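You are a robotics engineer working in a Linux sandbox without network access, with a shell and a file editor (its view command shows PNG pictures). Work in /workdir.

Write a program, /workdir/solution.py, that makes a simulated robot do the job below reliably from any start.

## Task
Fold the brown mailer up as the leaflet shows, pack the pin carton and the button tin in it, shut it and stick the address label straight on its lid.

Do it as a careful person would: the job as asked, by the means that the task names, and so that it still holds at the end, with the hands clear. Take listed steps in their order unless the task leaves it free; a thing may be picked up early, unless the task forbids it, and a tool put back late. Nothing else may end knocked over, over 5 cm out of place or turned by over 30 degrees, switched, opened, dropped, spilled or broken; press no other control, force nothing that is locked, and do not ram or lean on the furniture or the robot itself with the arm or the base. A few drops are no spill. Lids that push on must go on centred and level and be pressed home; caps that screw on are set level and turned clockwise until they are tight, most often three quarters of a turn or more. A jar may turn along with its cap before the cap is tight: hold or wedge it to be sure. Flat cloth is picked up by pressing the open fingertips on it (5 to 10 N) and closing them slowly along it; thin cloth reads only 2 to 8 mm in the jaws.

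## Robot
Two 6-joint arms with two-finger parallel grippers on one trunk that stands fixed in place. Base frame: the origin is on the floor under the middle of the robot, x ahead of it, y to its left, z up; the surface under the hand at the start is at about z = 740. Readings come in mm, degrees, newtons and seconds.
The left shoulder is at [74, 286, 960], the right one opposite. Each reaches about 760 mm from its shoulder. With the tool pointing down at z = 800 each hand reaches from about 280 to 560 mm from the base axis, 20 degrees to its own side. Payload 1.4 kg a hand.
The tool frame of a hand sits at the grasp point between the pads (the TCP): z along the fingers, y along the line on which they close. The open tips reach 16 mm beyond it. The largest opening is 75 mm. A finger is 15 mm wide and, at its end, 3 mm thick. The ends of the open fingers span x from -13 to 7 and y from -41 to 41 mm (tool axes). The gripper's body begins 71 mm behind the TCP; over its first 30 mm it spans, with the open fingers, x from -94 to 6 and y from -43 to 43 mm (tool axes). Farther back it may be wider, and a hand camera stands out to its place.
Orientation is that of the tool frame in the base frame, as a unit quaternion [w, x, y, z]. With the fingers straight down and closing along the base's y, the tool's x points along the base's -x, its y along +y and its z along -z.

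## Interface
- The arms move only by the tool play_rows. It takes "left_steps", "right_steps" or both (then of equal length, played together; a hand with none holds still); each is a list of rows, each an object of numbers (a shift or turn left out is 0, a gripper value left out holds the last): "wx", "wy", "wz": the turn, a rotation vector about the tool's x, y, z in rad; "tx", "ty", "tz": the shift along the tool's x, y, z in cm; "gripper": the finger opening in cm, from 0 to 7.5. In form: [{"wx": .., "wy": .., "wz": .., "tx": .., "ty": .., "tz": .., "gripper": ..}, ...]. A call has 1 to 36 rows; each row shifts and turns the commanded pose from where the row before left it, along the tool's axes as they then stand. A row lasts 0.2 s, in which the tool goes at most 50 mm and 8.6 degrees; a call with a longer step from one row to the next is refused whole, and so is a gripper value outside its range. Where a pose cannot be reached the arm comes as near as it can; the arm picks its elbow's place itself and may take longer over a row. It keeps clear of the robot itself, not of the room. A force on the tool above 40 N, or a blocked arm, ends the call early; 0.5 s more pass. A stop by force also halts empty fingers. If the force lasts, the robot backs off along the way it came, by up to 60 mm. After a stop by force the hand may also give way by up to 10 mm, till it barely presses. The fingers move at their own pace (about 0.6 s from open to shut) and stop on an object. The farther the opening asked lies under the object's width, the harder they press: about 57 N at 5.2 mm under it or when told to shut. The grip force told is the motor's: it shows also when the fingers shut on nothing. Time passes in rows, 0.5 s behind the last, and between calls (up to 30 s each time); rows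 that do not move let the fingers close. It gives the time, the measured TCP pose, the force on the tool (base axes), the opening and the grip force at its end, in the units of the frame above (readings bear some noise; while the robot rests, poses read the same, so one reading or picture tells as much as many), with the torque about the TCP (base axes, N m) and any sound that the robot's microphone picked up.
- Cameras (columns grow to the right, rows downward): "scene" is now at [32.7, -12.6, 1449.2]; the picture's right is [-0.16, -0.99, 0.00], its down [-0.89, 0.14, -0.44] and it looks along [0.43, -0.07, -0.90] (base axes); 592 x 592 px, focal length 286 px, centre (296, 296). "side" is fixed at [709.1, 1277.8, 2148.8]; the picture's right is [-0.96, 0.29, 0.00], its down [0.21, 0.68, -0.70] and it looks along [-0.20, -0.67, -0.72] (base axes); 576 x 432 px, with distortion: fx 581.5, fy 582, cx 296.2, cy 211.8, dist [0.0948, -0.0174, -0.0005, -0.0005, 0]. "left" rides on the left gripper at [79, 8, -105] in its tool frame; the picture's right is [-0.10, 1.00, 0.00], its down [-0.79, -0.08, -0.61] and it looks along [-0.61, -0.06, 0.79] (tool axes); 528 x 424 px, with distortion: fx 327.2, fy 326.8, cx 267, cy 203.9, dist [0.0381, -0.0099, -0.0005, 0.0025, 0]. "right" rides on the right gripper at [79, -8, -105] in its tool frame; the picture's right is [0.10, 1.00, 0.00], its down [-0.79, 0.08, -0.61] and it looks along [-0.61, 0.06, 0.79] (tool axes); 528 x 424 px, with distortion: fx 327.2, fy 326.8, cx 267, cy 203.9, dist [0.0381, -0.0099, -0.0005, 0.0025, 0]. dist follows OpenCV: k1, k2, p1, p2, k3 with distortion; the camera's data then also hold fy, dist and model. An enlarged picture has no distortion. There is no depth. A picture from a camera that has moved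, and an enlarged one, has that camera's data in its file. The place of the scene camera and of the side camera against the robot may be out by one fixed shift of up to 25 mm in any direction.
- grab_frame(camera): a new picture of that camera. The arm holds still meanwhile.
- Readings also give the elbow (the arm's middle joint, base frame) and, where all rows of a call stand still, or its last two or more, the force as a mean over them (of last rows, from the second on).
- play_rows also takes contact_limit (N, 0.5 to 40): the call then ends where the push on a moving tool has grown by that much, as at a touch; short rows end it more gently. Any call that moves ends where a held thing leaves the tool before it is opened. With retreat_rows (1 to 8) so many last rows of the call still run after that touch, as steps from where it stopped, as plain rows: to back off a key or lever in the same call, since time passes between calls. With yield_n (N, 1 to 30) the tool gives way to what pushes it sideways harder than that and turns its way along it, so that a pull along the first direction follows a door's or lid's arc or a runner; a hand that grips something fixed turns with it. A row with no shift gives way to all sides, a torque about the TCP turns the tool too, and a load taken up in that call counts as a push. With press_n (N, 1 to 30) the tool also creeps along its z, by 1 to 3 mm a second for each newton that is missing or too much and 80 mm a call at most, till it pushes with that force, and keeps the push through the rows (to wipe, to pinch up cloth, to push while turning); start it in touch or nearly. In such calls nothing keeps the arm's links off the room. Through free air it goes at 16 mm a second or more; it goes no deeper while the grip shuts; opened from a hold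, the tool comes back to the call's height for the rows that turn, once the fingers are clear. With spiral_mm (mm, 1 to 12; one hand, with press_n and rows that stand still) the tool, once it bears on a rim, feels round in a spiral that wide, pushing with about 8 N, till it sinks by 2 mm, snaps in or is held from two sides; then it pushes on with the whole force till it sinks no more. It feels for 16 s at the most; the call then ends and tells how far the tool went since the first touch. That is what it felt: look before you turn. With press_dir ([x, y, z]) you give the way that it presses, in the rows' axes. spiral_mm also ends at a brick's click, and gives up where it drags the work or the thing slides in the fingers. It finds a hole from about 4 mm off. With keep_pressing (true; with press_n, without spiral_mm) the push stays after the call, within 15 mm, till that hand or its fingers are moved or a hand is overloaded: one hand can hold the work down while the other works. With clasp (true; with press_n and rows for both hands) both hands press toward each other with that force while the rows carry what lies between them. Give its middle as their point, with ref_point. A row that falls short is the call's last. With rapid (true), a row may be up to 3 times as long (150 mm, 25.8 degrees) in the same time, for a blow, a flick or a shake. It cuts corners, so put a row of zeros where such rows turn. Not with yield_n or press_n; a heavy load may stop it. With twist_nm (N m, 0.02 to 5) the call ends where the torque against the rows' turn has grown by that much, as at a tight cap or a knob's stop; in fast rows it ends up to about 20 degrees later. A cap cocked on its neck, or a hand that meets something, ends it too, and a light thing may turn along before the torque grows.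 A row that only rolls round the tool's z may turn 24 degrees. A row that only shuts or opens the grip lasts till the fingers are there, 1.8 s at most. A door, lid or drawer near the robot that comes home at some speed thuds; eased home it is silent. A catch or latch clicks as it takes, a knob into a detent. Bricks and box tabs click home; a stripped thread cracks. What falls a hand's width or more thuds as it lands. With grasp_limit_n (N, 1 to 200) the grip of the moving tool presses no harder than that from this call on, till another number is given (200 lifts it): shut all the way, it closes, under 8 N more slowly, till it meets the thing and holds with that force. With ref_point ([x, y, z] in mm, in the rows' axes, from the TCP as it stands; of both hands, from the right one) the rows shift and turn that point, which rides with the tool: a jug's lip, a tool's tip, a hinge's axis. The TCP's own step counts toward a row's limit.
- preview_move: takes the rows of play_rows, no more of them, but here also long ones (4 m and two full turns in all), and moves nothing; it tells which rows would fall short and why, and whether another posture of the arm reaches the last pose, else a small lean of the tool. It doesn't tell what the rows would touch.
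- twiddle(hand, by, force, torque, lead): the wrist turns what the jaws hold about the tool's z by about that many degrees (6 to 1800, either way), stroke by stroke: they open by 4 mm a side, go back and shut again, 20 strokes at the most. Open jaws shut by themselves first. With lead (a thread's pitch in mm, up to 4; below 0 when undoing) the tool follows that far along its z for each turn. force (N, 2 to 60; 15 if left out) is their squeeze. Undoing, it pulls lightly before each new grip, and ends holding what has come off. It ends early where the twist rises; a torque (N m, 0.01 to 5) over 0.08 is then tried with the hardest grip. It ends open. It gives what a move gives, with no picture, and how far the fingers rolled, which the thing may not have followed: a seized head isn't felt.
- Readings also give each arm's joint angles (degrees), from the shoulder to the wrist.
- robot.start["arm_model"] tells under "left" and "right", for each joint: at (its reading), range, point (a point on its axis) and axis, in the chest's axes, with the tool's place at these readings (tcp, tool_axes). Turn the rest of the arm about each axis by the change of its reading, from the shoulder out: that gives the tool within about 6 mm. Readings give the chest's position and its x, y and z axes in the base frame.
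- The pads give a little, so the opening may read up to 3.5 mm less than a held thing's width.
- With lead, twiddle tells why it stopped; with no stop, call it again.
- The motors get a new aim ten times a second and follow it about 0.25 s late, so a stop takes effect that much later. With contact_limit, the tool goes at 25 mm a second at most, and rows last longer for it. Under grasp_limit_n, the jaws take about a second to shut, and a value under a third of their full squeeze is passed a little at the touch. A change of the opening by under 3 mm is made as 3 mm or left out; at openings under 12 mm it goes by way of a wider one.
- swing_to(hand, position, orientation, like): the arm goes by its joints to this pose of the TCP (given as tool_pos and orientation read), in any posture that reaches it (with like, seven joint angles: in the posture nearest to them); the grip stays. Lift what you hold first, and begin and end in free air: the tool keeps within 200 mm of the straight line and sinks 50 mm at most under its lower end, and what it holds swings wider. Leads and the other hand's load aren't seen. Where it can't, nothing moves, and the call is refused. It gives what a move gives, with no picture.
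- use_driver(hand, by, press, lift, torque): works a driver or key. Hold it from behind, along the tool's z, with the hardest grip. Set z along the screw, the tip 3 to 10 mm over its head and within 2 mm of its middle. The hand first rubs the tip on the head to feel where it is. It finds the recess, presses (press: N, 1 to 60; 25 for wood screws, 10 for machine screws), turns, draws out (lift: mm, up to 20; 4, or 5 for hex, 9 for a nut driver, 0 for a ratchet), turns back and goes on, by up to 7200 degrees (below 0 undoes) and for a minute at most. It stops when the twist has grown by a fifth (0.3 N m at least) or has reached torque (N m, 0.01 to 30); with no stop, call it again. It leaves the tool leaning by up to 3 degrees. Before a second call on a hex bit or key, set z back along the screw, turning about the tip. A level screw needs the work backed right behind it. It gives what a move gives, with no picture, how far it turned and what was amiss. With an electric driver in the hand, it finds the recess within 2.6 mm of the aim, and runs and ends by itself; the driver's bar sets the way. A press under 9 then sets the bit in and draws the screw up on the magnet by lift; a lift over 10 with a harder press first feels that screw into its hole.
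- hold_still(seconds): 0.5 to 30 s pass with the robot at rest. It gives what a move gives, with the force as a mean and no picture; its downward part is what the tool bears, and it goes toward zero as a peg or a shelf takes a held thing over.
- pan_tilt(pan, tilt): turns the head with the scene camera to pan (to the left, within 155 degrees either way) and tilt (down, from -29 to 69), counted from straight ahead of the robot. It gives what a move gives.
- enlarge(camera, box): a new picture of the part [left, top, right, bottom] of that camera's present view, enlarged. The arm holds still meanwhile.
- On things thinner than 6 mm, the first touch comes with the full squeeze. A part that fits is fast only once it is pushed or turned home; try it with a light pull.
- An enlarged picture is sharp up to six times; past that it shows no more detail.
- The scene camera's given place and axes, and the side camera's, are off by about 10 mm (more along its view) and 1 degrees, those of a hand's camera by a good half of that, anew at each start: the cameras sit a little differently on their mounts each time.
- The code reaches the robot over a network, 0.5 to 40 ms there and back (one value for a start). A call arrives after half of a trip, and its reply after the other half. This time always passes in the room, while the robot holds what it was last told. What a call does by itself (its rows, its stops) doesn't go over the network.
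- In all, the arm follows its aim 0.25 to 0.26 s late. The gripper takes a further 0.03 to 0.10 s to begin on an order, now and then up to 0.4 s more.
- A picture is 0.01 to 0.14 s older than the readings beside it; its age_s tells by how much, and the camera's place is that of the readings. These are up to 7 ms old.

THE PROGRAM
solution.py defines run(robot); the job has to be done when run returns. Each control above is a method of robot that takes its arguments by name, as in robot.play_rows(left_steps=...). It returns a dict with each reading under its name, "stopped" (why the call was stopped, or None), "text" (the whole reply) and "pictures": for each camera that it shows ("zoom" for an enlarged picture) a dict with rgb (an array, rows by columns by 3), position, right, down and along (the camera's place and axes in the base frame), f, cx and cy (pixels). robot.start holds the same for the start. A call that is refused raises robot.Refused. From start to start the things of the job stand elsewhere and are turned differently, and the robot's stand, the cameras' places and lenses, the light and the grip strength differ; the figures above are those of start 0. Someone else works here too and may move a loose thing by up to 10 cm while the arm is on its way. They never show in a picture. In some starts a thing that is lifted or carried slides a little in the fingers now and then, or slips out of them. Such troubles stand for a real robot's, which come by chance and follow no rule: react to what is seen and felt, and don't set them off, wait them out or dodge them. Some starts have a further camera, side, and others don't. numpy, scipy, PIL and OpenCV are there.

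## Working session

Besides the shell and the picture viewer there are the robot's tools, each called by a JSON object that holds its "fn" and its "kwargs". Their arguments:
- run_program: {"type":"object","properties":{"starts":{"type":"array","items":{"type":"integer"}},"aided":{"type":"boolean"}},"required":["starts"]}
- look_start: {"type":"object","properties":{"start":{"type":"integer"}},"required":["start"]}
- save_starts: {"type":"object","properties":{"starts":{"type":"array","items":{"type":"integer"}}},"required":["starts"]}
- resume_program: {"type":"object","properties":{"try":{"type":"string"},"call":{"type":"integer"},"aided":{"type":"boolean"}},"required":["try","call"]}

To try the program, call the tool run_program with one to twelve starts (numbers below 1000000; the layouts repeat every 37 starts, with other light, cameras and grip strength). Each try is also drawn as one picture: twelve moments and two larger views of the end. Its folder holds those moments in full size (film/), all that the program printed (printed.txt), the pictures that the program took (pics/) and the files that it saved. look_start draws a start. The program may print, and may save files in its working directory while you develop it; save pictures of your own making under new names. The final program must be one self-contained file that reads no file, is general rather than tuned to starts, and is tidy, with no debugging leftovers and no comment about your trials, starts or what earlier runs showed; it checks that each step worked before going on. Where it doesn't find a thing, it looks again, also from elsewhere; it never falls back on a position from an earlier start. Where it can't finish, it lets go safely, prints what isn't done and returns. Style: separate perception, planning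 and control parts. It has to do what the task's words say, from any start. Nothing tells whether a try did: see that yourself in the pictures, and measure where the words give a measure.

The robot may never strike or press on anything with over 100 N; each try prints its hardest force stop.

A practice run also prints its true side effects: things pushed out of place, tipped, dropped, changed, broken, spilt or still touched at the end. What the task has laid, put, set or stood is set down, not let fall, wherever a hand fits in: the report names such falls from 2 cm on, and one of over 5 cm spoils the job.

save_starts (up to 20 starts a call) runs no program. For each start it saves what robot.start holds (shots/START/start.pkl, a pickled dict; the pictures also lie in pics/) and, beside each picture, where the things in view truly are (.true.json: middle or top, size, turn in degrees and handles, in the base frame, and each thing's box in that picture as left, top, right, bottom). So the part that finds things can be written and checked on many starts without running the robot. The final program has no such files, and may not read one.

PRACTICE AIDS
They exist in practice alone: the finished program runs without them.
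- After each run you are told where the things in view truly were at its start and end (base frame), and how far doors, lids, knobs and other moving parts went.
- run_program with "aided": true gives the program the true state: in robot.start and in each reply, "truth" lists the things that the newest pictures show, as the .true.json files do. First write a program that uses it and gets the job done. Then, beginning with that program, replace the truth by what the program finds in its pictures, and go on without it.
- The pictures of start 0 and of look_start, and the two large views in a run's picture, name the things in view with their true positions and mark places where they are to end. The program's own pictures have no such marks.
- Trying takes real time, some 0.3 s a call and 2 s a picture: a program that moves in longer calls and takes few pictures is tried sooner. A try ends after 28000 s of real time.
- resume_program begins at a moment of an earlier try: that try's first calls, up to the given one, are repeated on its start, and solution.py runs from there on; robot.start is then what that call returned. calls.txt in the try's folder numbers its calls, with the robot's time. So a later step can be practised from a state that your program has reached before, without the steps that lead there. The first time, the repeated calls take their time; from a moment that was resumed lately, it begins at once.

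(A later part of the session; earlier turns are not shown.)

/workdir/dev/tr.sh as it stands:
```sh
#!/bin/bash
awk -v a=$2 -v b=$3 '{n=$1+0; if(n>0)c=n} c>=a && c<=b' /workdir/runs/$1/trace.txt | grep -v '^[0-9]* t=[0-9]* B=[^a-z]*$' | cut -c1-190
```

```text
truly, at the start (base frame, mm): brown mailer middle [553.0, 143.0, 741.0], turned 137.0 degrees; pin carton middle [664.0, 452.0, 748.0], turned 70.0 degrees; brown mailer inside top [550.0, 140.0, 743.0], turned 137.0 degrees; button tin middle [366.0, 320.0, 748.0], turned -101.0 degrees; address label middle [408.0, -220.0, 815.0], turned -106.0 degrees; brown mailer tuck flap middle [388.0, -34.0, 741.0], turned to -0.0 degrees (shut 90.0, open 0.0); brown mailer right lid wing middle [365.0, 93.0, 741.0], turned to 0.0 degrees (shut 90.0, open 0.0); brown mailer lid middle [441.0, 23.0, 741.0], turned to -0.0 degrees (shut 90.0, open 0.0); brown mailer right inner wall middle [417.0, 270.0, 741.0], turned to 0.0 degrees (shut 90.0, open 0.0); brown mailer right back ear middle [414.0, 161.0, 741.0], turned to 0.0 degrees (shut 90.0, open 0.0); brown mailer right wall top middle [440.0, 249.0, 741.0], turned to 0.0 degrees (shut 90.0, open 0.0); brown mailer right outer wall middle [463.0, 227.0, 741.0], turned to -0.0 degrees (shut 90.0, open 0.0); brown mailer back wall middle [497.0, 82.0, 741.0], turned to -0.0 degrees (shut 90.0, open 0.0); brown mailer left lid wing middle [516.0, -48.0, 741.0], turned to 0.0 degrees (shut 90.0, open 0.0); label feeder middle [447.0, -231.0, 777.0], turned -106.0 degrees; brown mailer right front ear middle [526.0, 281.0, 741.0], turned to -0.0 degrees (shut 90.0, open 0.0)
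truly, at the end (base frame, mm): brown mailer middle [433.0, -19.0, 741.0], turned -94.0 degrees; pin carton middle [436.0, 12.0, 751.0], turned -4.0 degrees; brown mailer inside top [437.0, -20.0, 743.0], turned -94.0 degrees; button tin middle [432.0, -54.0, 751.0], turned 177.0 degrees; address label middle [434.0, -40.0, 799.0], turned -99.0 degrees; label feeder middle [447.0, -231.0, 777.0], turned -106.0 degrees; brown mailer right wall top middle [427.0, -109.0, 800.0], turned to 83.0 degrees (shut 90.0, open 0.0); brown mailer right front ear middle [396.0, -107.0, 769.0], turned to 89.5 degrees (shut 90.0, open 0.0); brown mailer right outer wall middle [427.0, -113.0, 771.0], turned to 89.6 degrees (shut 90.0, open 0.0); brown mailer right inner wall middle [427.0, -105.0, 772.0], turned to 96.2 degrees (shut 90.0, open 0.0); brown mailer right lid wing middle [428.0, -97.0, 776.0], turned to 101.7 degrees (shut 90.0, open 0.0); brown mailer right back ear middle [457.0, -111.0, 769.0], turned to 89.5 degrees (shut 90.0, open 0.0)
truly, parts that move: brown mailer tuck flap turns from 90 (shut) to 0 (open) degrees: -0 at the start, -0 to 116 on the way, 88.1 at the end; brown mailer right lid wing turns from 90 (shut) to 0 (open) degrees: 0 at the start, -0.3 to 172 on the way, 101.7 at the end; brown mailer lid turns from 90 (shut) to 0 (open) degrees: -0 at the start, -4.6 to 91.5 on the way, 91.4 at the end; brown mailer right inner wall turns from 90 (shut) to 0 (open) degrees: 0 at the start, -0.1 to 106.6 on the way, 96.2 at the end; brown mailer right back ear turns from 90 (shut) to 0 (open) degrees: 0 at the start, -69.7 to 151.1 on the way, 89.5 at the end; brown mailer right wall top turns from 90 (shut) to 0 (open) degrees: 0 at the start, 0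 to 98.8 on the way, 83 at the end; brown mailer right outer wall turns from 90 (shut) to 0 (open) degrees: -0 at the start, -0.5 to 90.4 on the way, 89.6 at the end; brown mailer back wall turns from 90 (shut) to 0 (open) degrees: -0 at the start, -0 to 159.9 on the way, 91.1 at the end
TROUBLE 274 lifting the back wall did not work
END front=89 back=91 lid=91 tuck=88 oR=90 tR=83 iR=96 beR=90 feR=90 wR=102 oL=90 tL=83 iL=96 beL=90 feL=90 wL=102  label [21.  2. 58.] -5 carton [-31.   1.  10.] 90 on tin [35.  1. 10.] -89
real 4435 cpu 356

start 46: the program ran to its end; ended at 2270 s after 881 calls; force stops 0; side effects: none; picture: runs/143_start46/film.png
truly, at the start (base frame, mm): brown mailer middle [393.0, 115.0, 741.0], turned -86.0 degrees; pin carton middle [398.0, 413.0, 748.0], turned -155.0 degrees; brown mailer inside top [396.0, 116.0, 743.0], turned -86.0 degrees; button tin middle [491.0, 296.0, 748.0], turned 179.0 degrees; address label middle [513.0, -124.0, 815.0], turned -119.0 degrees; brown mailer left inner wall middle [379.0, 302.0, 741.0], turned to 0.0 degrees (shut 90.0, open 0.0); brown mailer right front ear middle [319.0, -4.0, 741.0], turned to -0.0 degrees (shut 90.0, open 0.0); brown mailer left wall top middle [382.0, 270.0, 741.0], turned to 0.0 degrees (shut 90.0, open 0.0); brown mailer left outer wall middle [384.0, 238.0, 741.0], turned to -0.0 degrees (shut 90.0, open 0.0); brown mailer left front ear middle [303.0, 223.0, 741.0], turned to -0.0 degrees (shut 90.0, open 0.0); brown mailer front wall middle [310.0, 110.0, 741.0], turned to 0.0 degrees (shut 90.0, open 0.0); brown mailer right outer wall middle [401.0, -7.0, 741.0], turned to -0.0 degrees (shut 90.0, open 0.0); brown mailer right wall top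 middle [403.0, -39.0, 741.0], turned to 0.0 degrees (shut 90.0, open 0.0); brown mailer right inner wall middle [406.0, -71.0, 741.0], turned to 0.0 degrees (shut 90.0, open 0.0); brown mailer left back ear middle [466.0, 235.0, 741.0], turned to 0.0 degrees (shut 90.0, open 0.0); brown mailer right back ear middle [482.0, 8.0, 741.0], turned to 0.0 degrees (shut 90.0, open 0.0)
truly, at the end (base frame, mm): brown mailer middle [384.0, -25.0, 741.0], turned -92.0 degrees; pin carton middle [385.0, 6.0, 751.0], turned 177.0 degrees; brown mailer inside top [388.0, -25.0, 743.0], turned -92.0 degrees; button tin middle [379.0, -59.0, 751.0], turned 177.0 degrees; address label middle [388.0, -44.0, 799.0], turned -94.0 degrees; brown mailer right wall top middle [381.0, -115.0, 799.0], turned to 90.5 degrees (shut 90.0, open 0.0); brown mailer right front ear middle [350.0, -114.0, 769.0], turned to 89.5 degrees (shut 90.0, open 0.0); brown mailer right outer wall middle [381.0, -119.0, 771.0], turned to 89.5 degrees (shut 90.0, open 0.0); brown mailer right inner wall middle [381.0, -112.0, 771.0], turned to 88.8 degrees (shut 90.0, open 0.0); brown mailer right lid wing middle [382.0, -102.0, 777.0], turned to 102.9 degrees (shut 90.0, open 0.0); brown mailer right back ear middle [410.0, -116.0, 769.0], turned to 89.5 degrees (shut 90.0, open 0.0); brown mailer left wall top middle [388.0, 65.0, 800.0], turned to 83.1 degrees (shut 90.0, open 0.0)
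truly, parts that move: brown mailer left inner wall turns from 90 (shut) to 0 (open) degrees: 0 at the start, -0.2 to 107.5 on the way, 96.1 at the end; brown mailer right front ear turns from 90 (shut) to 0 (open) degrees: -0 at the start, -0.6 to 145.6 on the way, 89.5 at the end; brown mailer left wall top turns from 90 (shut) to 0 (open) degrees: 0 at the start, -0.3 to 99.1 on the way, 83.1 at the end; brown mailer left outer wall turns from 90 (shut) to 0 (open) degrees: -0 at the start, -0.1 to 90.4 on the way, 89.6 at the end; brown mailer left front ear turns from 90 (shut) to 0 (open) degrees: -0 at the start, -0.7 to 146.2 on the way, 89.5 at the end; brown mailer front wall turns from 90 (shut) to 0 (open) degrees: 0 at the start, 0 to 134.7 on the way, 89.4 at the end; brown mailer right outer wall turns from 90 (shut) to 0 (open) degrees: -0 at the start, -0 to 90.4 on the way, 89.5 at the end; brown mailer right wall top turns from 90 (shut) to 0 (open) degrees: 0 at the start, -0.1 to 98.2 on the way, 90.5 at the end
END front=89 back=91 lid=92 tuck=88 oR=90 tR=90 iR=89 beR=90 feR=90 wR=103 oL=90 tL=83 iL=96 beL=90 feL=90 wL=102  label [19.  5. 58.] -2 carton [-31.  -0.  10.] -91 on tin [34. -4. 10.] -91
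real 3359 cpu 294

start 47: the program ran to its end; ended at 2361 s after 918 calls; force stops 0; side effects: none; picture: runs/143_start47/film.png
truly, at the start (base frame, mm): brown mailer middle [327.0, -88.0, 741.0], turned 128.0 degrees; pin carton middle [597.0, 151.0, 748.0], turned -25.0 degrees; brown mailer inside top [324.0, -91.0, 743.0], turned 128.0 degrees; button tin middle [308.0, 202.0, 748.0], turned -36.0 degrees; address label middle [354.0, -553.0, 815.0], turned -52.0 degrees; brown mailer right front ear middle [323.0, 52.0, 741.0], turned to -0.0 degrees (shut 90.0, open 0.0); brown mailer right wall top middle [233.0, 34.0, 741.0], turned to 0.0 degrees (shut 90.0, open 0.0); brown mailer right outer wall middle [253.0, 9.0, 741.0], turned to -0.0 degrees (shut 90.0, open 0.0); brown mailer right inner wall middle [213.0, 60.0, 741.0], turned to 0.0 degrees (shut 90.0, open 0.0); brown mailer front wall middle [393.0, -38.0, 741.0], turned to -0.0 degrees (shut 90.0, open 0.0); brown mailer back wall middle [262.0, -139.0, 741.0], turned to -0.0 degrees (shut 90.0, open 0.0); brown mailer left back ear middle [332.0, -228.0, 741.0], turned to 0.0 degrees (shut 90.0, open 0.0); brown mailer lid middle [197.0, -189.0, 741.0], turned to -0.0 degrees (shut 90.0, open 0.0); brown mailer left outer wall middle [402.0, -185.0, 741.0], turned to -0.0 degrees (shut 90.0, open 0.0); brown mailer left lid wing middle [260.0, -271.0, 741.0], turned to 0.0 degrees (shut 90.0, open 0.0); brown mailer right back ear middle [193.0, -48.0, 741.0], turned to -0.0 degrees (shut 90.0, open 0.0)
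truly, at the end (base frame, mm): brown mailer middle [463.0, -30.0, 741.0], turned -76.0 degrees; pin carton middle [453.0, 2.0, 751.0], turned 16.0 degrees; brown mailer inside top [467.0, -29.0, 743.0], turned -76.0 degrees; button tin middle [472.0, -65.0, 751.0], turned 13.0 degrees; address label middle [473.0, -49.0, 799.0], turned -79.0 degrees; label feeder middle [386.0, -528.0, 777.0], turned -52.0 degrees; brown mailer right front ear middle [455.0, -125.0, 769.0], turned to 89.5 degrees (shut 90.0, open 0.0); brown mailer right wall top middle [485.0, -118.0, 800.0], turned to 81.3 degrees (shut 90.0, open 0.0)
truly, parts that move: brown mailer right front ear turns from 90 (shut) to 0 (open) degrees: -0 at the start, -8.9 to 142.5 on the way, 89.5 at the end; brown mailer right wall top turns from 90 (shut) to 0 (open) degrees: 0 at the start, 0 to 98.1 on the way, 81.3 at the end; brown mailer right outer wall turns from 90 (shut) to 0 (open) degrees: -0 at the start, -0.2 to 90.4 on the way, 89.6 at the end; brown mailer right inner wall turns from 90 (shut) to 0 (open) degrees: 0 at the start, 0 to 107.3 on the way, 97.9 at the end; brown mailer front wall turns from 90 (shut) to 0 (open) degrees: -0 at the start, -0.1 to 140.7 on the way, 89.4 at the end; brown mailer back wall turns from 90 (shut) to 0 (open) degrees: -0 at the start, -0 to 153.2 on the way, 91 at the end; brown mailer left back ear turns from 90 (shut) to 0 (open) degrees: 0 at the start, -47.3 to 144.1 on the way, 89.5 at the end; brown mailer lid turns from 90 (shut) to 0 (open) degrees: -0 at the start, -3.2 to 91.5 on the way, 91.5 at the end
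END front=89 back=91 lid=92 tuck=88 oR=90 tR=81 iR=98 beR=90 feR=90 wR=102 oL=90 tL=84 iL=96 beL=90 feL=90 wL=102  label [21.  5. 58.] -3 carton [-33.  -2.  10.] 92 on tin [36.  0. 10.] 89
real 3378 cpu 326

start 48: the program ran to its end; ended at 2195 s after 850 calls; force stops 0; side effects: none; picture: runs/143_start48/film.png
truly, at the start (base frame, mm): brown mailer middle [474.0, 59.0, 741.0], turned -12.0 degrees; pin carton middle [522.0, 411.0, 748.0], turned 65.0 degrees; brown mailer inside top [475.0, 63.0, 743.0], turned -12.0 degrees; button tin middle [391.0, 323.0, 748.0], turned -137.0 degrees; address label middle [496.0, -246.0, 815.0], turned -79.0 degrees; brown mailer left front ear middle [345.0, 4.0, 741.0], turned to -0.0 degrees (shut 90.0, open 0.0); brown mailer left lid wing middle [408.0, 243.0, 741.0], turned to 0.0 degrees (shut 90.0, open 0.0); brown mailer left inner wall middle [291.0, 99.0, 741.0], turned to -0.0 degrees (shut 90.0, open 0.0); brown mailer left wall top middle [322.0, 93.0, 741.0], turned to -0.0 degrees (shut 90.0, open 0.0); brown mailer left outer wall middle [354.0, 86.0, 741.0], turned to -0.0 degrees (shut 90.0, open 0.0); brown mailer left back ear middle [380.0, 163.0, 741.0], turned to 0.0 degrees (shut 90.0, open 0.0); brown mailer tuck flap middle [526.0, 296.0, 741.0], turned to -0.0 degrees (shut 90.0, open 0.0); brown mailer lid middle [509.0, 220.0, 741.0], turned to -0.0 degrees (shut 90.0, open 0.0); brown mailer front wall middle [456.0, -21.0, 741.0], turned to 0.0 degrees (shut 90.0, open 0.0); brown mailer back wall middle [492.0, 141.0, 741.0], turned to -0.0 degrees (shut 90.0, open 0.0); brown mailer right lid wing middle [610.0, 198.0, 741.0], turned to 0.0 degrees (shut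 90.0, open 0.0)
truly, at the end (base frame, mm): brown mailer middle [431.0, -25.0, 741.0], turned -91.0 degrees; pin carton middle [432.0, 9.0, 751.0], turned -2.0 degrees; brown mailer inside top [435.0, -25.0, 743.0], turned -91.0 degrees; button tin middle [432.0, -63.0, 751.0], turned 178.0 degrees; address label middle [433.0, -47.0, 799.0], turned -91.0 degrees; label feeder middle [536.0, -238.0, 777.0], turned -79.0 degrees; brown mailer right wall top middle [429.0, -115.0, 800.0], turned to 82.0 degrees (shut 90.0, open 0.0); brown mailer right front ear middle [399.0, -115.0, 769.0], turned to 89.5 degrees (shut 90.0, open 0.0); brown mailer right outer wall middle [429.0, -119.0, 771.0], turned to 89.6 degrees (shut 90.0, open 0.0); brown mailer right inner wall middle [430.0, -111.0, 772.0], turned to 97.2 degrees (shut 90.0, open 0.0); brown mailer right lid wing middle [431.0, -103.0, 776.0], turned to 102.0 degrees (shut 90.0, open 0.0)
truly, parts that move: brown mailer left front ear turns from 90 (shut) to 0 (open) degrees: -0 at the start, -10.3 to 144.6 on the way, 89.5 at the end; brown mailer left lid wing turns from 90 (shut) to 0 (open) degrees: 0 at the start, -1.5 to 172 on the way, 102.9 at the end; brown mailer left inner wall turns from 90 (shut) to 0 (open) degrees: -0 at the start, -0 to 109 on the way, 97.3 at the end; brown mailer left wall top turns from 90 (shut) to 0 (open) degrees: -0 at the start, -0.3 to 98.5 on the way, 81.9 at the end; brown mailer left outer wall turns from 90 (shut) to 0 (open) degrees: -0 at the start, -0 to 90.4 on the way, 89.6 at the end; brown mailer left back ear turns from 90 (shut) to 0 (open) degrees: 0 at the start, -66.7 to 149.2 on the way, 89.5 at the end; brown mailer tuck flap turns from 90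 (shut) to 0 (open) degrees: -0 at the start, -0 to 115.9 on the way, 88 at the end; brown mailer lid turns from 90 (shut) to 0 (open) degrees: -0 at the start, -5.1 to 91.5 on the way, 91.5 at the end
END front=89 back=91 lid=92 tuck=88 oR=90 tR=82 iR=97 beR=90 feR=90 wR=102 oL=90 tL=82 iL=97 beL=90 feL=90 wL=103  label [22.  2. 58.] 0 carton [-34.   0.  10.] 89 on tin [38.  2. 10.] -91
real 3269 cpu 274

start 49: the program ran to its end; ended at 2497 s after 998 calls; force stops 0; side effects: none; picture: runs/143_start49/film.png
truly, at the start (base frame, mm): brown mailer middle [371.0, 125.0, 741.0], turned -97.0 degrees; pin carton middle [384.0, 440.0, 748.0], turned -110.0 degrees; brown mailer inside top [375.0, 125.0, 743.0], turned -97.0 degrees; button tin middle [520.0, 343.0, 748.0], turned 40.0 degrees; address label middle [445.0, -275.0, 815.0], turned -67.0 degrees; brown mailer right front ear middle [275.0, 23.0, 741.0], turned to -0.0 degrees (shut 90.0, open 0.0); brown mailer left front ear middle [304.0, 248.0, 741.0], turned to -0.0 degrees (shut 90.0, open 0.0); brown mailer left wall top middle [391.0, 279.0, 741.0], turned to 0.0 degrees (shut 90.0, open 0.0); brown mailer left inner wall middle [395.0, 310.0, 741.0], turned to 0.0 degrees (shut 90.0, open 0.0); brown mailer left outer wall middle [386.0, 247.0, 741.0], turned to -0.0 degrees (shut 90.0, open 0.0); brown mailer right outer wall middle [355.0, 4.0, 741.0], turned to -0.0 degrees (shut 90.0, open 0.0); brown mailer right wall top middle [351.0, -28.0, 741.0], turned to 0.0 degrees (shut 90.0, open 0.0); brown mailer right inner wall middle [347.0, -60.0, 741.0], turned to 0.0 degrees (shut 90.0, open 0.0); brown mailer front wall middle [289.0, 136.0, 741.0],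 turned to 0.0 degrees (shut 90.0, open 0.0); brown mailer left back ear middle [466.0, 227.0, 741.0], turned to 0.0 degrees (shut 90.0, open 0.0); brown mailer right back ear middle [437.0, 2.0, 741.0], turned to 0.0 degrees (shut 90.0, open 0.0)
truly, at the end (base frame, mm): brown mailer middle [418.0, -19.0, 741.0], turned -92.0 degrees; pin carton middle [421.0, 12.0, 751.0], turned 177.0 degrees; brown mailer inside top [422.0, -19.0, 743.0], turned -92.0 degrees; button tin middle [416.0, -54.0, 751.0], turned -3.0 degrees; address label middle [419.0, -38.0, 799.0], turned -93.0 degrees; label feeder middle [482.0, -259.0, 777.0], turned -67.0 degrees; brown mailer right wall top middle [414.0, -109.0, 800.0], turned to 81.2 degrees (shut 90.0, open 0.0); brown mailer right front ear middle [384.0, -108.0, 769.0], turned to 89.5 degrees (shut 90.0, open 0.0); brown mailer right outer wall middle [414.0, -112.0, 771.0], turned to 89.6 degrees (shut 90.0, open 0.0); brown mailer right inner wall middle [415.0, -105.0, 772.0], turned to 98.0 degrees (shut 90.0, open 0.0)
truly, parts that move: brown mailer right front ear turns from 90 (shut) to 0 (open) degrees: -0 at the start, -0.2 to 144.4 on the way, 89.5 at the end; brown mailer left front ear turns from 90 (shut) to 0 (open) degrees: -0 at the start, -0.2 to 148 on the way, 89.5 at the end; brown mailer left wall top turns from 90 (shut) to 0 (open) degrees: 0 at the start, -0.2 to 98 on the way, 82.3 at the end; brown mailer left inner wall turns from 90 (shut) to 0 (open) degrees: 0 at the start, 0 to 109.6 on the way, 96.9 at the end; brown mailer left outer wall turns from 90 (shut) to 0 (open) degrees: -0 at the start, -0.3 to 90.4 on the way, 89.6 at the end; brown mailer right outer wall turns from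 90 (shut) to 0 (open) degrees: -0 at the start, -0.6 to 90.4 on the way, 89.6 at the end; brown mailer right wall top turns from 90 (shut) to 0 (open) degrees: 0 at the start, -0.3 to 99.1 on the way, 81.2 at the end; brown mailer right inner wall turns from 90 (shut) to 0 (open) degrees: 0 at the start, 0 to 107.4 on the way, 98 at the end
END front=89 back=91 lid=92 tuck=88 oR=90 tR=81 iR=98 beR=90 feR=90 wR=102 oL=90 tL=82 iL=97 beL=90 feL=90 wL=102  label [19.  2. 58.] -1 carton [-31.   2.  10.] -91 on tin [35. -1. 10.] 89
real 3607 cpu 294

start 50: the program ran to its end; ended at 1297 s after 467 calls; force stops 0; side effects: none; picture: runs/143_start50/film.png
truly, at the start (base frame, mm): brown mailer middle [267.0, 110.0, 741.0], turned -70.0 degrees; pin carton middle [402.0, 407.0, 748.0], turned -98.0 degrees; brown mailer inside top [271.0, 111.0, 743.0], turned -70.0 degrees; button tin middle [505.0, 366.0, 748.0], turned -120.0 degrees; address label middle [431.0, -155.0, 815.0], turned -101.0 degrees; brown mailer right outer wall middle [310.0, -5.0, 741.0], turned to -0.0 degrees (shut 90.0, open 0.0); brown mailer right front ear middle [230.0, -25.0, 741.0], turned to -0.0 degrees (shut 90.0, open 0.0); brown mailer right wall top middle [321.0, -36.0, 741.0], turned to 0.0 degrees (shut 90.0, open 0.0); brown mailer left back ear middle [305.0, 244.0, 741.0], turned to 0.0 degrees (shut 90.0, open 0.0); brown mailer left lid wing middle [386.0, 263.0, 741.0], turned to 0.0 degrees (shut 90.0, open 0.0); brown mailer right inner wall middle [332.0, -66.0, 741.0], turned to 0.0 degrees (shut 90.0, open 0.0); brown mailer right back ear middle [383.0, 31.0, 741.0], turned to 0.0 degrees (shut 90.0, open 0.0); brown mailer front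 wall middle [190.0, 81.0, 741.0], turned to 0.0 degrees (shut 90.0, open 0.0); brown mailer left wall top middle [214.0, 255.0, 741.0], turned to 0.0 degrees (shut 90.0, open 0.0); brown mailer left inner wall middle [203.0, 285.0, 741.0], turned to 0.0 degrees (shut 90.0, open 0.0); brown mailer left outer wall middle [225.0, 225.0, 741.0], turned to -0.0 degrees (shut 90.0, open 0.0)
truly, at the end (base frame, mm): brown mailer middle [389.0, 95.0, 742.0], turned -103.0 degrees; pin carton middle [402.0, 407.0, 748.0], turned -98.0 degrees; brown mailer inside top [393.0, 94.0, 743.0], turned -103.0 degrees; button tin middle [505.0, 366.0, 748.0], turned -120.0 degrees; address label middle [431.0, -155.0, 815.0], turned -101.0 degrees; brown mailer left front ear middle [335.0, 224.0, 742.0], turned to 0.0 degrees (shut 90.0, open 0.0); brown mailer left inner wall middle [431.0, 277.0, 742.0], turned to 0.0 degrees (shut 90.0, open 0.0); brown mailer left wall top middle [424.0, 246.0, 742.0], turned to 0.0 degrees (shut 90.0, open 0.0); brown mailer left outer wall middle [417.0, 215.0, 742.0], turned to 0.0 degrees (shut 90.0, open 0.0); label feeder middle [471.0, -162.0, 777.0], turned -101.0 degrees; brown mailer front wall middle [308.0, 114.0, 742.0], turned to 0.0 degrees (shut 90.0, open 0.0); brown mailer left back ear middle [494.0, 187.0, 742.0], turned to 0.0 degrees (shut 90.0, open 0.0); brown mailer right inner wall middle [346.0, -87.0, 742.0], turned to 0.1 degrees (shut 90.0, open 0.0)
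truly, parts that move: brown mailer right outer wall turns from 90 (shut) to 0 (open) degrees: -0 at the start, -0 to -0 on the way, 0 at the end; brown mailer right front ear turns from 90 (shut) to 0 (open) degrees: -0 at the start, -0 to 0.1 on the way, 0 at the end; brown mailer right wall top turns from 90 (shut) to 0 (open) degrees: 0 at the start, -0.1 to 0.1 on the way, 0.1 at the end; brown mailer left back ear turns from 90 (shut) to 0 (open) degrees: 0 at the start, 0 to 0 on the way, 0 at the end; brown mailer left lid wing turns from 90 (shut) to 0 (open) degrees: 0 at the start, 0 to 0 on the way, 0 at the end; brown mailer right inner wall turns from 90 (shut) to 0 (open) degrees: 0 at the start, 0 to 0.1 on the way, 0.1 at the end; brown mailer right back ear turns from 90 (shut) to 0 (open) degrees: 0 at the start, 0 to 3.7 on the way, 3.7 at the end; brown mailer front wall turns from 90 (shut) to 0 (open) degrees: 0 at the start, 0 to 0 on the way, 0 at the end
TROUBLE 283 lifting the back wall did not work
TROUBLE 465 lifting the back wall did not work
Stopped: lifting the back wall did not work. Not done: raising the front and back walls, turning the ears in, closing the sides, packing the button tin, packing the pin carton, folding the right wing, folding the tuck flap, folding the left wing, shutting the lid, sticking the label on, seeing that the lid stays shut.
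END beR=4  label [234.  97.  74.] 2 carton [-307.  -58.    7.] 5 on tin [-290.   52.    7.] -17
real 1579 cpu 139

start 74: the program ran to its end; ended at 2170 s after 845 calls; force stops 0; side effects: none; picture: runs/143_start74/film.png
truly, at the start (base frame, mm): brown mailer middle [450.0, -156.0, 741.0], turned 57.0 degrees; pin carton middle [350.0, 340.0, 748.0], turned 53.0 degrees; brown mailer inside top [446.0, -154.0, 743.0], turned 57.0 degrees; button tin middle [272.0, 108.0, 748.0], turned 127.0 degrees; address label middle [279.0, -444.0, 815.0], turned -59.0 degrees; brown mailer left back ear middle [320.0, -207.0, 741.0], turned to 0.0 degrees (shut 90.0, open 0.0); brown mailer left outer wall middle [383.0, -259.0, 741.0], turned to -0.0 degrees (shut 90.0, open 0.0); brown mailer back wall middle [380.0, -111.0, 741.0], turned to -0.0 degrees (shut 90.0, open 0.0); brown mailer left wall top middle [366.0, -286.0, 741.0], turned to 0.0 degrees (shut 90.0, open 0.0); brown mailer left lid wing middle [255.0, -153.0, 741.0], turned to 0.0 degrees (shut 90.0, open 0.0); brown mailer left inner wall middle [348.0, -313.0, 741.0], turned to 0.0 degrees (shut 90.0, open 0.0); brown mailer lid middle [312.0, -67.0, 741.0], turned to -0.0 degrees (shut 90.0, open 0.0); brown mailer right lid wing middle [367.0, 20.0, 741.0], turned to 0.0 degrees (shut 90.0, open 0.0); brown mailer left front ear middle [457.0, -296.0, 741.0], turned to -0.0 degrees (shut 90.0, open 0.0); brown mailer tuck flap middle [246.0, -25.0, 741.0], turned to -0.0 degrees (shut 90.0, open 0.0); brown mailer front wall middle [519.0, -201.0, 741.0], turned to 0.0 degrees (shut 90.0, open 0.0)
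truly, at the end (base frame, mm): brown mailer middle [480.0, -25.0, 741.0], turned -93.0 degrees; pin carton middle [481.0, 6.0, 751.0], turned -3.0 degrees; brown mailer inside top [484.0, -25.0, 743.0], turned -93.0 degrees; button tin middle [478.0, -56.0, 751.0], turned -3.0 degrees; address label middle [481.0, -45.0, 799.0], turned -97.0 degrees; label feeder middle [314.0, -424.0, 777.0], turned -59.0 degrees; brown mailer right wall top middle [475.0, -115.0, 800.0], turned to 81.7 degrees (shut 90.0, open 0.0)
truly, parts that move: brown mailer left back ear turns from 90 (shut) to 0 (open) degrees: 0 at the start, -60.5 to 141.5 on the way, 89.5 at the end; brown mailer left outer wall turns from 90 (shut) to 0 (open) degrees: -0 at the start, -0.9 to 90.4 on the way, 89.6 at the end; brown mailer back wall turns from 90 (shut) to 0 (open) degrees: -0 at the start, -0 to 157 on the way, 91 at the end; brown mailer left wall top turns from 90 (shut) to 0 (open) degrees: 0 at the start, -0.3 to 98.4 on the way, 82 at the end; brown mailer left lid wing turns from 90 (shut) to 0 (open) degrees: 0 at the start, -1.1 to 172 on the way, 101.9 at the end; brown mailer left inner wall turns from 90 (shut) to 0 (open) degrees: 0 at the start, 0 to 109.5 on the way, 97.2 at the end; brown mailer lid turns from 90 (shut) to 0 (open) degrees: -0 at the start, -3.9 to 91.5 on the way, 91.5 at the end; brown mailer right lid wing turns from 90 (shut) to 0 (open) degrees: 0 at the start, 0 to 172 on the way, 102 at the end
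END front=89 back=91 lid=92 tuck=88 oR=90 tR=82 iR=98 beR=90 feR=90 wR=102 oL=90 tL=82 iL=97 beL=90 feL=90 wL=102  label [20.  2. 58.] -4 carton [-31.  -1.  10.] 90 on tin [31. -0. 10.] 90
real 3158 cpu 230

start 78: the program ran to its end; ended at 2290 s after 902 calls; force stops 0; side effects: none; picture: runs/143_start78/film.png
truly, at the start (base frame, mm): brown mailer middle [403.0, -144.0, 741.0], turned 21.0 degrees; pin carton middle [405.0, 366.0, 748.0], turned 141.0 degrees; brown mailer inside top [401.0, -141.0, 743.0], turned 21.0 degrees; button tin middle [256.0, 284.0, 748.0], turned 147.0 degrees; address label middle [305.0, -378.0, 815.0], turned -91.0 degrees; brown mailer tuck flap middle [317.0, 82.0, 741.0], turned to -0.0 degrees (shut 90.0, open 0.0); brown mailer left back ear middle [268.0, -108.0, 741.0], turned to 0.0 degrees (shut 90.0, open 0.0); brown mailer left outer wall middle [288.0, -188.0, 741.0], turned to -0.0 degrees (shut 90.0, open 0.0); brown mailer left wall top middle [258.0, -199.0, 741.0], turned to 0.0 degrees (shut 90.0, open 0.0); brown mailer back wall middle [373.0, -66.0, 741.0], turned to -0.0 degrees (shut 90.0, open 0.0); brown mailer left inner wall middle [228.0, -210.0, 741.0], turned to 0.0 degrees (shut 90.0, open 0.0); brown mailer lid middle [345.0, 10.0, 741.0], turned to -0.0 degrees (shut 90.0, open 0.0); brown mailer left lid wing middle [248.0, -26.0, 741.0], turned to 0.0 degrees (shut 90.0, open 0.0); brown mailer left front ear middle [325.0, -261.0, 741.0], turned to -0.0 degrees (shut 90.0, open 0.0); brown mailer right lid wing middle [441.0, 47.0, 741.0], turned to 0.0 degrees (shut 90.0, open 0.0); brown mailer front wall middle [432.0, -222.0, 741.0], turned to 0.0 degrees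 (shut 90.0, open 0.0)
truly, at the end (base frame, mm): brown mailer middle [437.0, 4.0, 741.0], turned -93.0 degrees; pin carton middle [438.0, 36.0, 751.0], turned 176.0 degrees; brown mailer inside top [441.0, 4.0, 743.0], turned -93.0 degrees; button tin middle [436.0, -33.0, 751.0], turned 176.0 degrees; address label middle [437.0, -22.0, 799.0], turned -95.0 degrees; label feeder middle [346.0, -378.0, 777.0], turned -91.0 degrees; brown mailer left wall top middle [443.0, 94.0, 799.0], turned to 93.9 degrees (shut 90.0, open 0.0); brown mailer right wall top middle [432.0, -86.0, 800.0], turned to 81.8 degrees (shut 90.0, open 0.0); brown mailer right front ear middle [401.0, -84.0, 769.0], turned to 89.5 degrees (shut 90.0, open 0.0)
truly, parts that move: brown mailer tuck flap turns from 90 (shut) to 0 (open) degrees: -0 at the start, -0 to 116 on the way, 88 at the end; brown mailer left back ear turns from 90 (shut) to 0 (open) degrees: 0 at the start, -65.6 to 147.4 on the way, 89.5 at the end; brown mailer left outer wall turns from 90 (shut) to 0 (open) degrees: -0 at the start, -0.3 to 90.4 on the way, 89.5 at the end; brown mailer left wall top turns from 90 (shut) to 0 (open) degrees: 0 at the start, 0 to 99.1 on the way, 93.9 at the end; brown mailer back wall turns from 90 (shut) to 0 (open) degrees: -0 at the start, -0 to 158.7 on the way, 91 at the end; brown mailer left inner wall turns from 90 (shut) to 0 (open) degrees: 0 at the start, 0 to 106.8 on the way, 85.4 at the end; brown mailer lid turns from 90 (shut) to 0 (open) degrees: -0 at the start, -3.9 to 91.5 on the way, 91.5 at the end; brown mailer left lid wing turns from 90 (shut) to 0 (open) degrees: 0 at the start, -0.7 to 172 on the way, 102.1 at the end
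END front=89 back=91 lid=92 tuck=88 oR=90 tR=82 iR=98 beR=90 feR=90 wR=102 oL=90 tL=94 iL=85 beL=90 feL=90 wL=102  label [26.  1. 58.] -2 carton [-32.  -1.  10.] -91 on tin [37.  1. 10.] -91
real 3284 cpu 273

start 82: the program ran to its end; ended at 2498 s after 971 calls; force stops 1, the hardest at 40 N; side effects: none; picture: runs/143_start82/film.png
truly, at the start (base frame, mm): brown mailer middle [378.0, -25.0, 741.0], turned 83.0 degrees; pin carton middle [532.0, 255.0, 748.0], turned -174.0 degrees; brown mailer inside top [374.0, -25.0, 743.0], turned 83.0 degrees; button tin middle [278.0, 304.0, 748.0], turned 156.0 degrees; address label middle [226.0, -337.0, 815.0], turned -67.0 degrees; brown mailer left back ear middle [284.0, -129.0, 741.0], turned to 0.0 degrees (shut 90.0, open 0.0); brown mailer left outer wall middle [364.0, -147.0, 741.0], turned to -0.0 degrees (shut 90.0, open 0.0); brown mailer right inner wall middle [399.0, 160.0, 741.0], turned to 0.0 degrees (shut 90.0, open 0.0); brown mailer right wall top middle [396.0, 128.0, 741.0], turned to 0.0 degrees (shut 90.0, open 0.0); brown mailer left wall top middle [361.0, -179.0, 741.0], turned to 0.0 degrees (shut 90.0, open 0.0); brown mailer back wall middle [296.0, -16.0, 741.0], turned to -0.0 degrees (shut 90.0, open 0.0); brown mailer right back ear middle [310.0, 97.0, 741.0], turned to 0.0 degrees (shut 90.0, open 0.0); brown mailer right outer wall middle [392.0, 96.0, 741.0], turned to -0.0 degrees (shut 90.0, open 0.0); brown mailer left inner wall middle [357.0, -211.0, 741.0], turned to 0.0 degrees (shut 90.0, open 0.0); brown mailer left lid wing middle [203.0, -109.0, 741.0], turned to 0.0 degrees (shut 90.0, open 0.0); brown mailer left front ear middle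 [446.0, -148.0, 741.0], turned to -0.0 degrees (shut 90.0, open 0.0)
truly, at the end (base frame, mm): brown mailer middle [428.0, -15.0, 741.0], turned -91.0 degrees; pin carton middle [429.0, 16.0, 751.0], turned 178.0 degrees; brown mailer inside top [432.0, -15.0, 743.0], turned -91.0 degrees; button tin middle [425.0, -52.0, 751.0], turned 178.0 degrees; address label middle [226.0, -338.0, 815.0], turned -67.0 degrees; label feeder middle [263.0, -322.0, 777.0], turned -67.0 degrees; brown mailer right wall top middle [426.0, -105.0, 799.0], turned to 92.7 degrees (shut 90.0, open 0.0); brown mailer right front ear middle [395.0, -104.0, 769.0], turned to 89.5 degrees (shut 90.0, open 0.0); brown mailer right outer wall middle [426.0, -108.0, 771.0], turned to 89.5 degrees (shut 90.0, open 0.0); brown mailer right inner wall middle [426.0, -101.0, 771.0], turned to 86.6 degrees (shut 90.0, open 0.0); brown mailer right lid wing middle [427.0, -92.0, 777.0], turned to 103.0 degrees (shut 90.0, open 0.0)
truly, parts that move: brown mailer left back ear turns from 90 (shut) to 0 (open) degrees: 0 at the start, -49.4 to 146.9 on the way, 89.5 at the end; brown mailer left outer wall turns from 90 (shut) to 0 (open) degrees: -0 at the start, -0.7 to 90.4 on the way, 89.6 at the end; brown mailer right inner wall turns from 90 (shut) to 0 (open) degrees: 0 at the start, 0 to 105 on the way, 86.6 at the end; brown mailer right wall top turns from 90 (shut) to 0 (open) degrees: 0 at the start, -0.4 to 98.1 on the way, 92.7 at the end; brown mailer left wall top turns from 90 (shut) to 0 (open) degrees: 0 at the start, -0.1 to 99 on the way, 81.6 at the end; brown mailer back wall turns from 90 (shut) to 0 (open) degrees: -0 at the start, -0 to 154 on the way, 91 at the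 end; brown mailer right back ear turns from 90 (shut) to 0 (open) degrees: 0 at the start, -49.4 to 145.8 on the way, 89.5 at the end; brown mailer right outer wall turns from 90 (shut) to 0 (open) degrees: -0 at the start, -0.8 to 90.5 on the way, 89.5 at the end
TROUBLE 957 the label is out of reach
TROUBLE 969 there is no room on the table for sticking the label on
Stopped: there is no room on the table for sticking the label on. Not done: sticking the label on, seeing that the lid stays shut.
END front=89 back=91 lid=92 tuck=88 oR=90 tR=93 iR=87 beR=90 feR=90 wR=103 oL=90 tL=82 iL=98 beL=90 feL=90 wL=102  label [ 326. -196.   74.] 24 carton [-31.   0.  10.] -91 on tin [37. -2. 10.] -91
real 3691 cpu 438
```

```bash
cd /workdir; grep -vE '^[0-9]+ t=' runs/143_start50/trace.txt | grep -v "fit " | cut -c1-130 | head -44; dev/tr.sh 143_start50 122 156; echo; grep -vE '^[0-9]+ t=' runs/143_start44/trace.txt | grep -v "fit " | cut -c1-130 | sed -n 5,44p
```

```text
cal [257.2 108.1 -69.6] [267. 110. -70.] 169
    address label err [ 0.1 -0.3] 0.3 at [ 423. -156.  815.]
    pin carton err [-2.3  0.8] -0.2 at [390. 406. 748.]
    button tin err [-0.4  0.6] -0.2 at [494. 366. 748.]
#95 t=210     
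  slide to [ 330.   80. -100.]
#113 t=262 [326.  91. -95.]    
  slide to [ 370.  100. -110.]
#131 t=310 [ 361.   96. -106.]    
  do r z=[ 0. -0. -1.] at=[102.  82.  74.] n=18 
#151 t=368     
  do r z=[ 0. -0. -1.] at=[102.  82.  74.] n=18 
#169 t=427     
  do r z=[ 0. -0. -1.] at=[102.  82.  74.] n=18 
#190 t=487     
  do r z=[ 0. -0. -1.] at=[102.  82.  74.] n=18 
#211 t=550     
  do r z=[ 0. -0. -1.] at=[102.  82.  74.] n=18 
#232 t=610     
  do r z=[ 0. -0. -1.] at=[102.  82.  74.] n=18 
#250 t=667     
  do r z=[ 0. -0. -1.] at=[102.  82.  74.] n=18 
#269 t=726     
  do r z=[ 0. -0. -1.] at=[102.  82.  74.] n=18 
#283 t=750     
TROUBLE lifting the back wall did not work
#289 t=754     
  do r z=[ 0. -0. -1.] at=[102.  82.  74.] n=18 
#310 t=814     
  do r z=[ 0. -0. -1.] at=[102.  82.  74.] n=18 
#329 t=873     
  do r z=[ 0. -0. -1.] at=[102.  82.  74.] n=18 
#350 t=935     
  do r z=[ 0. -0. -1.] at=[102.  82.  74.] n=18 
#371 t=996 [378.  92. -97.]    
  slide to [ 370.  100. -110.]
#389 t=1045 [ 373.   97. -107.]    
  do r z=[ 0. -0. -1.] at=[102.  82.  74.] n=18 
#407 t=1101     
  do r z=[ 0. -0. -1.] at=[102.  82.  74.] n=18 
#428 t=1163     
  do r z=[ 0. -0. -1.] at=[102.  82.  74.] n=18 
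#447 t=1224     
  do r z=[ 0. -0. -1.] at=[102.  82.  74.] n=18 
122 t=293 l tip=[34 -72 5] e=[23 3 10] F=[2 -6 14] w=0 r tip=[58 244 -0] e=[-38 6 22] F=[-6 -1 10] w=0 B=[362 95 -105],0  
123 t=294 l tip=[36 -73 5] e=[12 21 11] F=[1 2 6] w=0 r tip=[52 244 0] e=[-20 14 18] F=[4 -4 9] w=0 B=[362 95 -106],0  
124 t=297 l tip=[12 -86 72] e=[1 1 1] F=[1 1 -3] w=0 r tip=[51 244 1] e=[-20 14 18] F=[4 -4 9] w=0 B=[362 95 -106],0  
125 t=300 r tip=[70 229 69] e=[-2 -1 -3] F=[-5 7 -2] w=0 B=[361 96 -106],0  
126 t=305 l tip=[-161 -70 251] e=[1 0 1] F=[0 -1 -2] w=74 B=[361 96 -106],0  
127 t=310 r tip=[168 22 249] e=[1 0 -1] F=[2 -3 -2] w=75 B=[361 96 -106],0  
#131 t=310 [ 361.   96. -106.]    
  do r z=[ 0. -0. -1.] at=[102.  82.  74.] n=18 
132 t=316 r tip=[103 83 61] e=[-0 2 3] F=[7 -4 1] w=67 B=[361 96 -106],0  
135 t=319 r tip=[103 83 5] e=[-0 1 1] F=[3 -3 2] w=67 B=[361 96 -106],0  
136 t=320 r tip=[104 82 4] e=[0 1 -1] F=[-2 1 1] w=67 B=[361 96 -106],0  
137 t=320 r tip=[103 82 4] e=[-0 0 -1] F=[-1 1 -1] w=67 B=[361 96 -106],0  
138 t=322 r tip=[103 82 1] e=[-1 1 2] F=[0 0 1] w=67 B=[361 96 -106],0  
139 t=335 r tip=[102 78 -3] e=[6 1 15] F=[3 -0 23] w=60 B=[362 95 -106],0  
140 t=338 r tip=[103 66 9] e=[-4 18 17] F=[3 1 15] w=47 B=[363 95 -106],0  
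141 t=343 r tip=[102 56 21] e=[3 15 39] F=[1 -2 18] w=46 B=[363 95 -106],0  
143 t=350 r tip=[103 64 12] e=[-3 13 14] F=[-5 1 8] w=44 B=[364 95 -105],0  
144 t=353 r tip=[104 78 22] e=[-1 6 7] F=[-3 -1 3] w=73 B=[363 95 -105],0  
145 t=361 r tip=[102 8 69] e=[-1 -3 -1] F=[0 1 -2] w=0 B=[363 95 -105],0  
146 t=366 r tip=[178 -8 296] e=[-0 -2 -1] F=[1 0 -4] w=74 B=[363 95 -105],0  
147 t=368 l tip=[-153 -92 297] e=[-1 0 -0] F=[-0 -1 -4] w=74 B=[363 95 -105],0  
#151 t=368     
  do r z=[ 0. -0. -1.] at=[102.  82.  74.] n=18 
152 t=378 r tip=[100 81 63] e=[-3 1 5] F=[1 -0 1] w=67 B=[363 95 -105],0  
155 t=380 r tip=[104 79 4] e=[-0 -1 -0] F=[2 -1 1] w=67 B=[363 95 -105],0  
156 t=382 r tip=[104 79 0] e=[-0 -1 1] F=[-0 1 4] w=67 B=[363 95 -105],0  

#96 t=205     
  slide to [450.  80. 240.]
#115 t=261 [ 462.   91. -131.]    
  do r z=[-0.2 -0.  -1. ] at=[98. 82. 75.] n=18 
#135 t=320     
  do r z=[-0.2 -0.  -1. ] at=[98. 82. 75.] n=18 
#156 t=380     
  do r z=[-0.2 -0.  -1. ] at=[98. 82. 75.] n=18 
#174 t=436     
  do r z=[-0.2 -0.  -1. ] at=[98. 82. 75.] n=18 
#195 t=496 [ 464.   84. -124.]    
  do r z=[-0.2 -0.  -1. ] at=[98. 82. 75.] n=18 
#216 t=555 [ 467.   81. -122.]    
  do r z=[-0.2 -0.  -1. ] at=[98. 82. 75.] n=18 
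#235 t=615 [ 470.   78. -119.]    
  do r z=[-0.2 -0.  -1. ] at=[98. 82. 75.] n=18 
#254 t=674     
  do r z=[-0.2 -0.  -1. ] at=[98. 82. 75.] n=18 
   ! 262 ['stopped in row 8 (right hand): the held thing left the tool; the commanded pose is now the measured one']
#274 t=733 [ 466.   78. -116.] back=14   
TROUBLE lifting the back wall did not work
#280 t=741     
  do r z=[-0.2 -0.  -1. ] at=[107.  81.  75.] n=18 
#301 t=799 [ 475.   74. -115.] back=36   
  do r z=[-0.3  0.  -0.9] at=[ 64. -83.  76.] n=14 
#322 t=856  front=14   
  do r z=[-0.3  0.  -0.9] at=[ 64. -82.  76.] n=14 
#343 t=910  front=23   
  do r z=[-0.3  0.  -0.9] at=[ 64. -81.  76.] n=14 
#364 t=966  front=38   
  do r z=[-0.3  0.  -0.9] at=[ 64. -78.  76.] n=14 
#384 t=1013  front=54   
  do r z=[-0.4  0.  -0.9] at=[ 61. -74.  92.] n=9 
#399 t=1052 [ 469.   76. -115.] front=80   
  slide to [470. 120. 240.]
  do l z=[ 0.   0.2 -1. ] at=[ 52. -75. 116.] n=11 
#414 t=1088 [ 472.  119. -120.]    
  slide to [450. 140. 240.]
  do l z=[ 0.   0.1 -1. ] at=[ 52. -67. 117.] n=10 
#428 t=1122 [ 451.  137. -120.] front=80   
```

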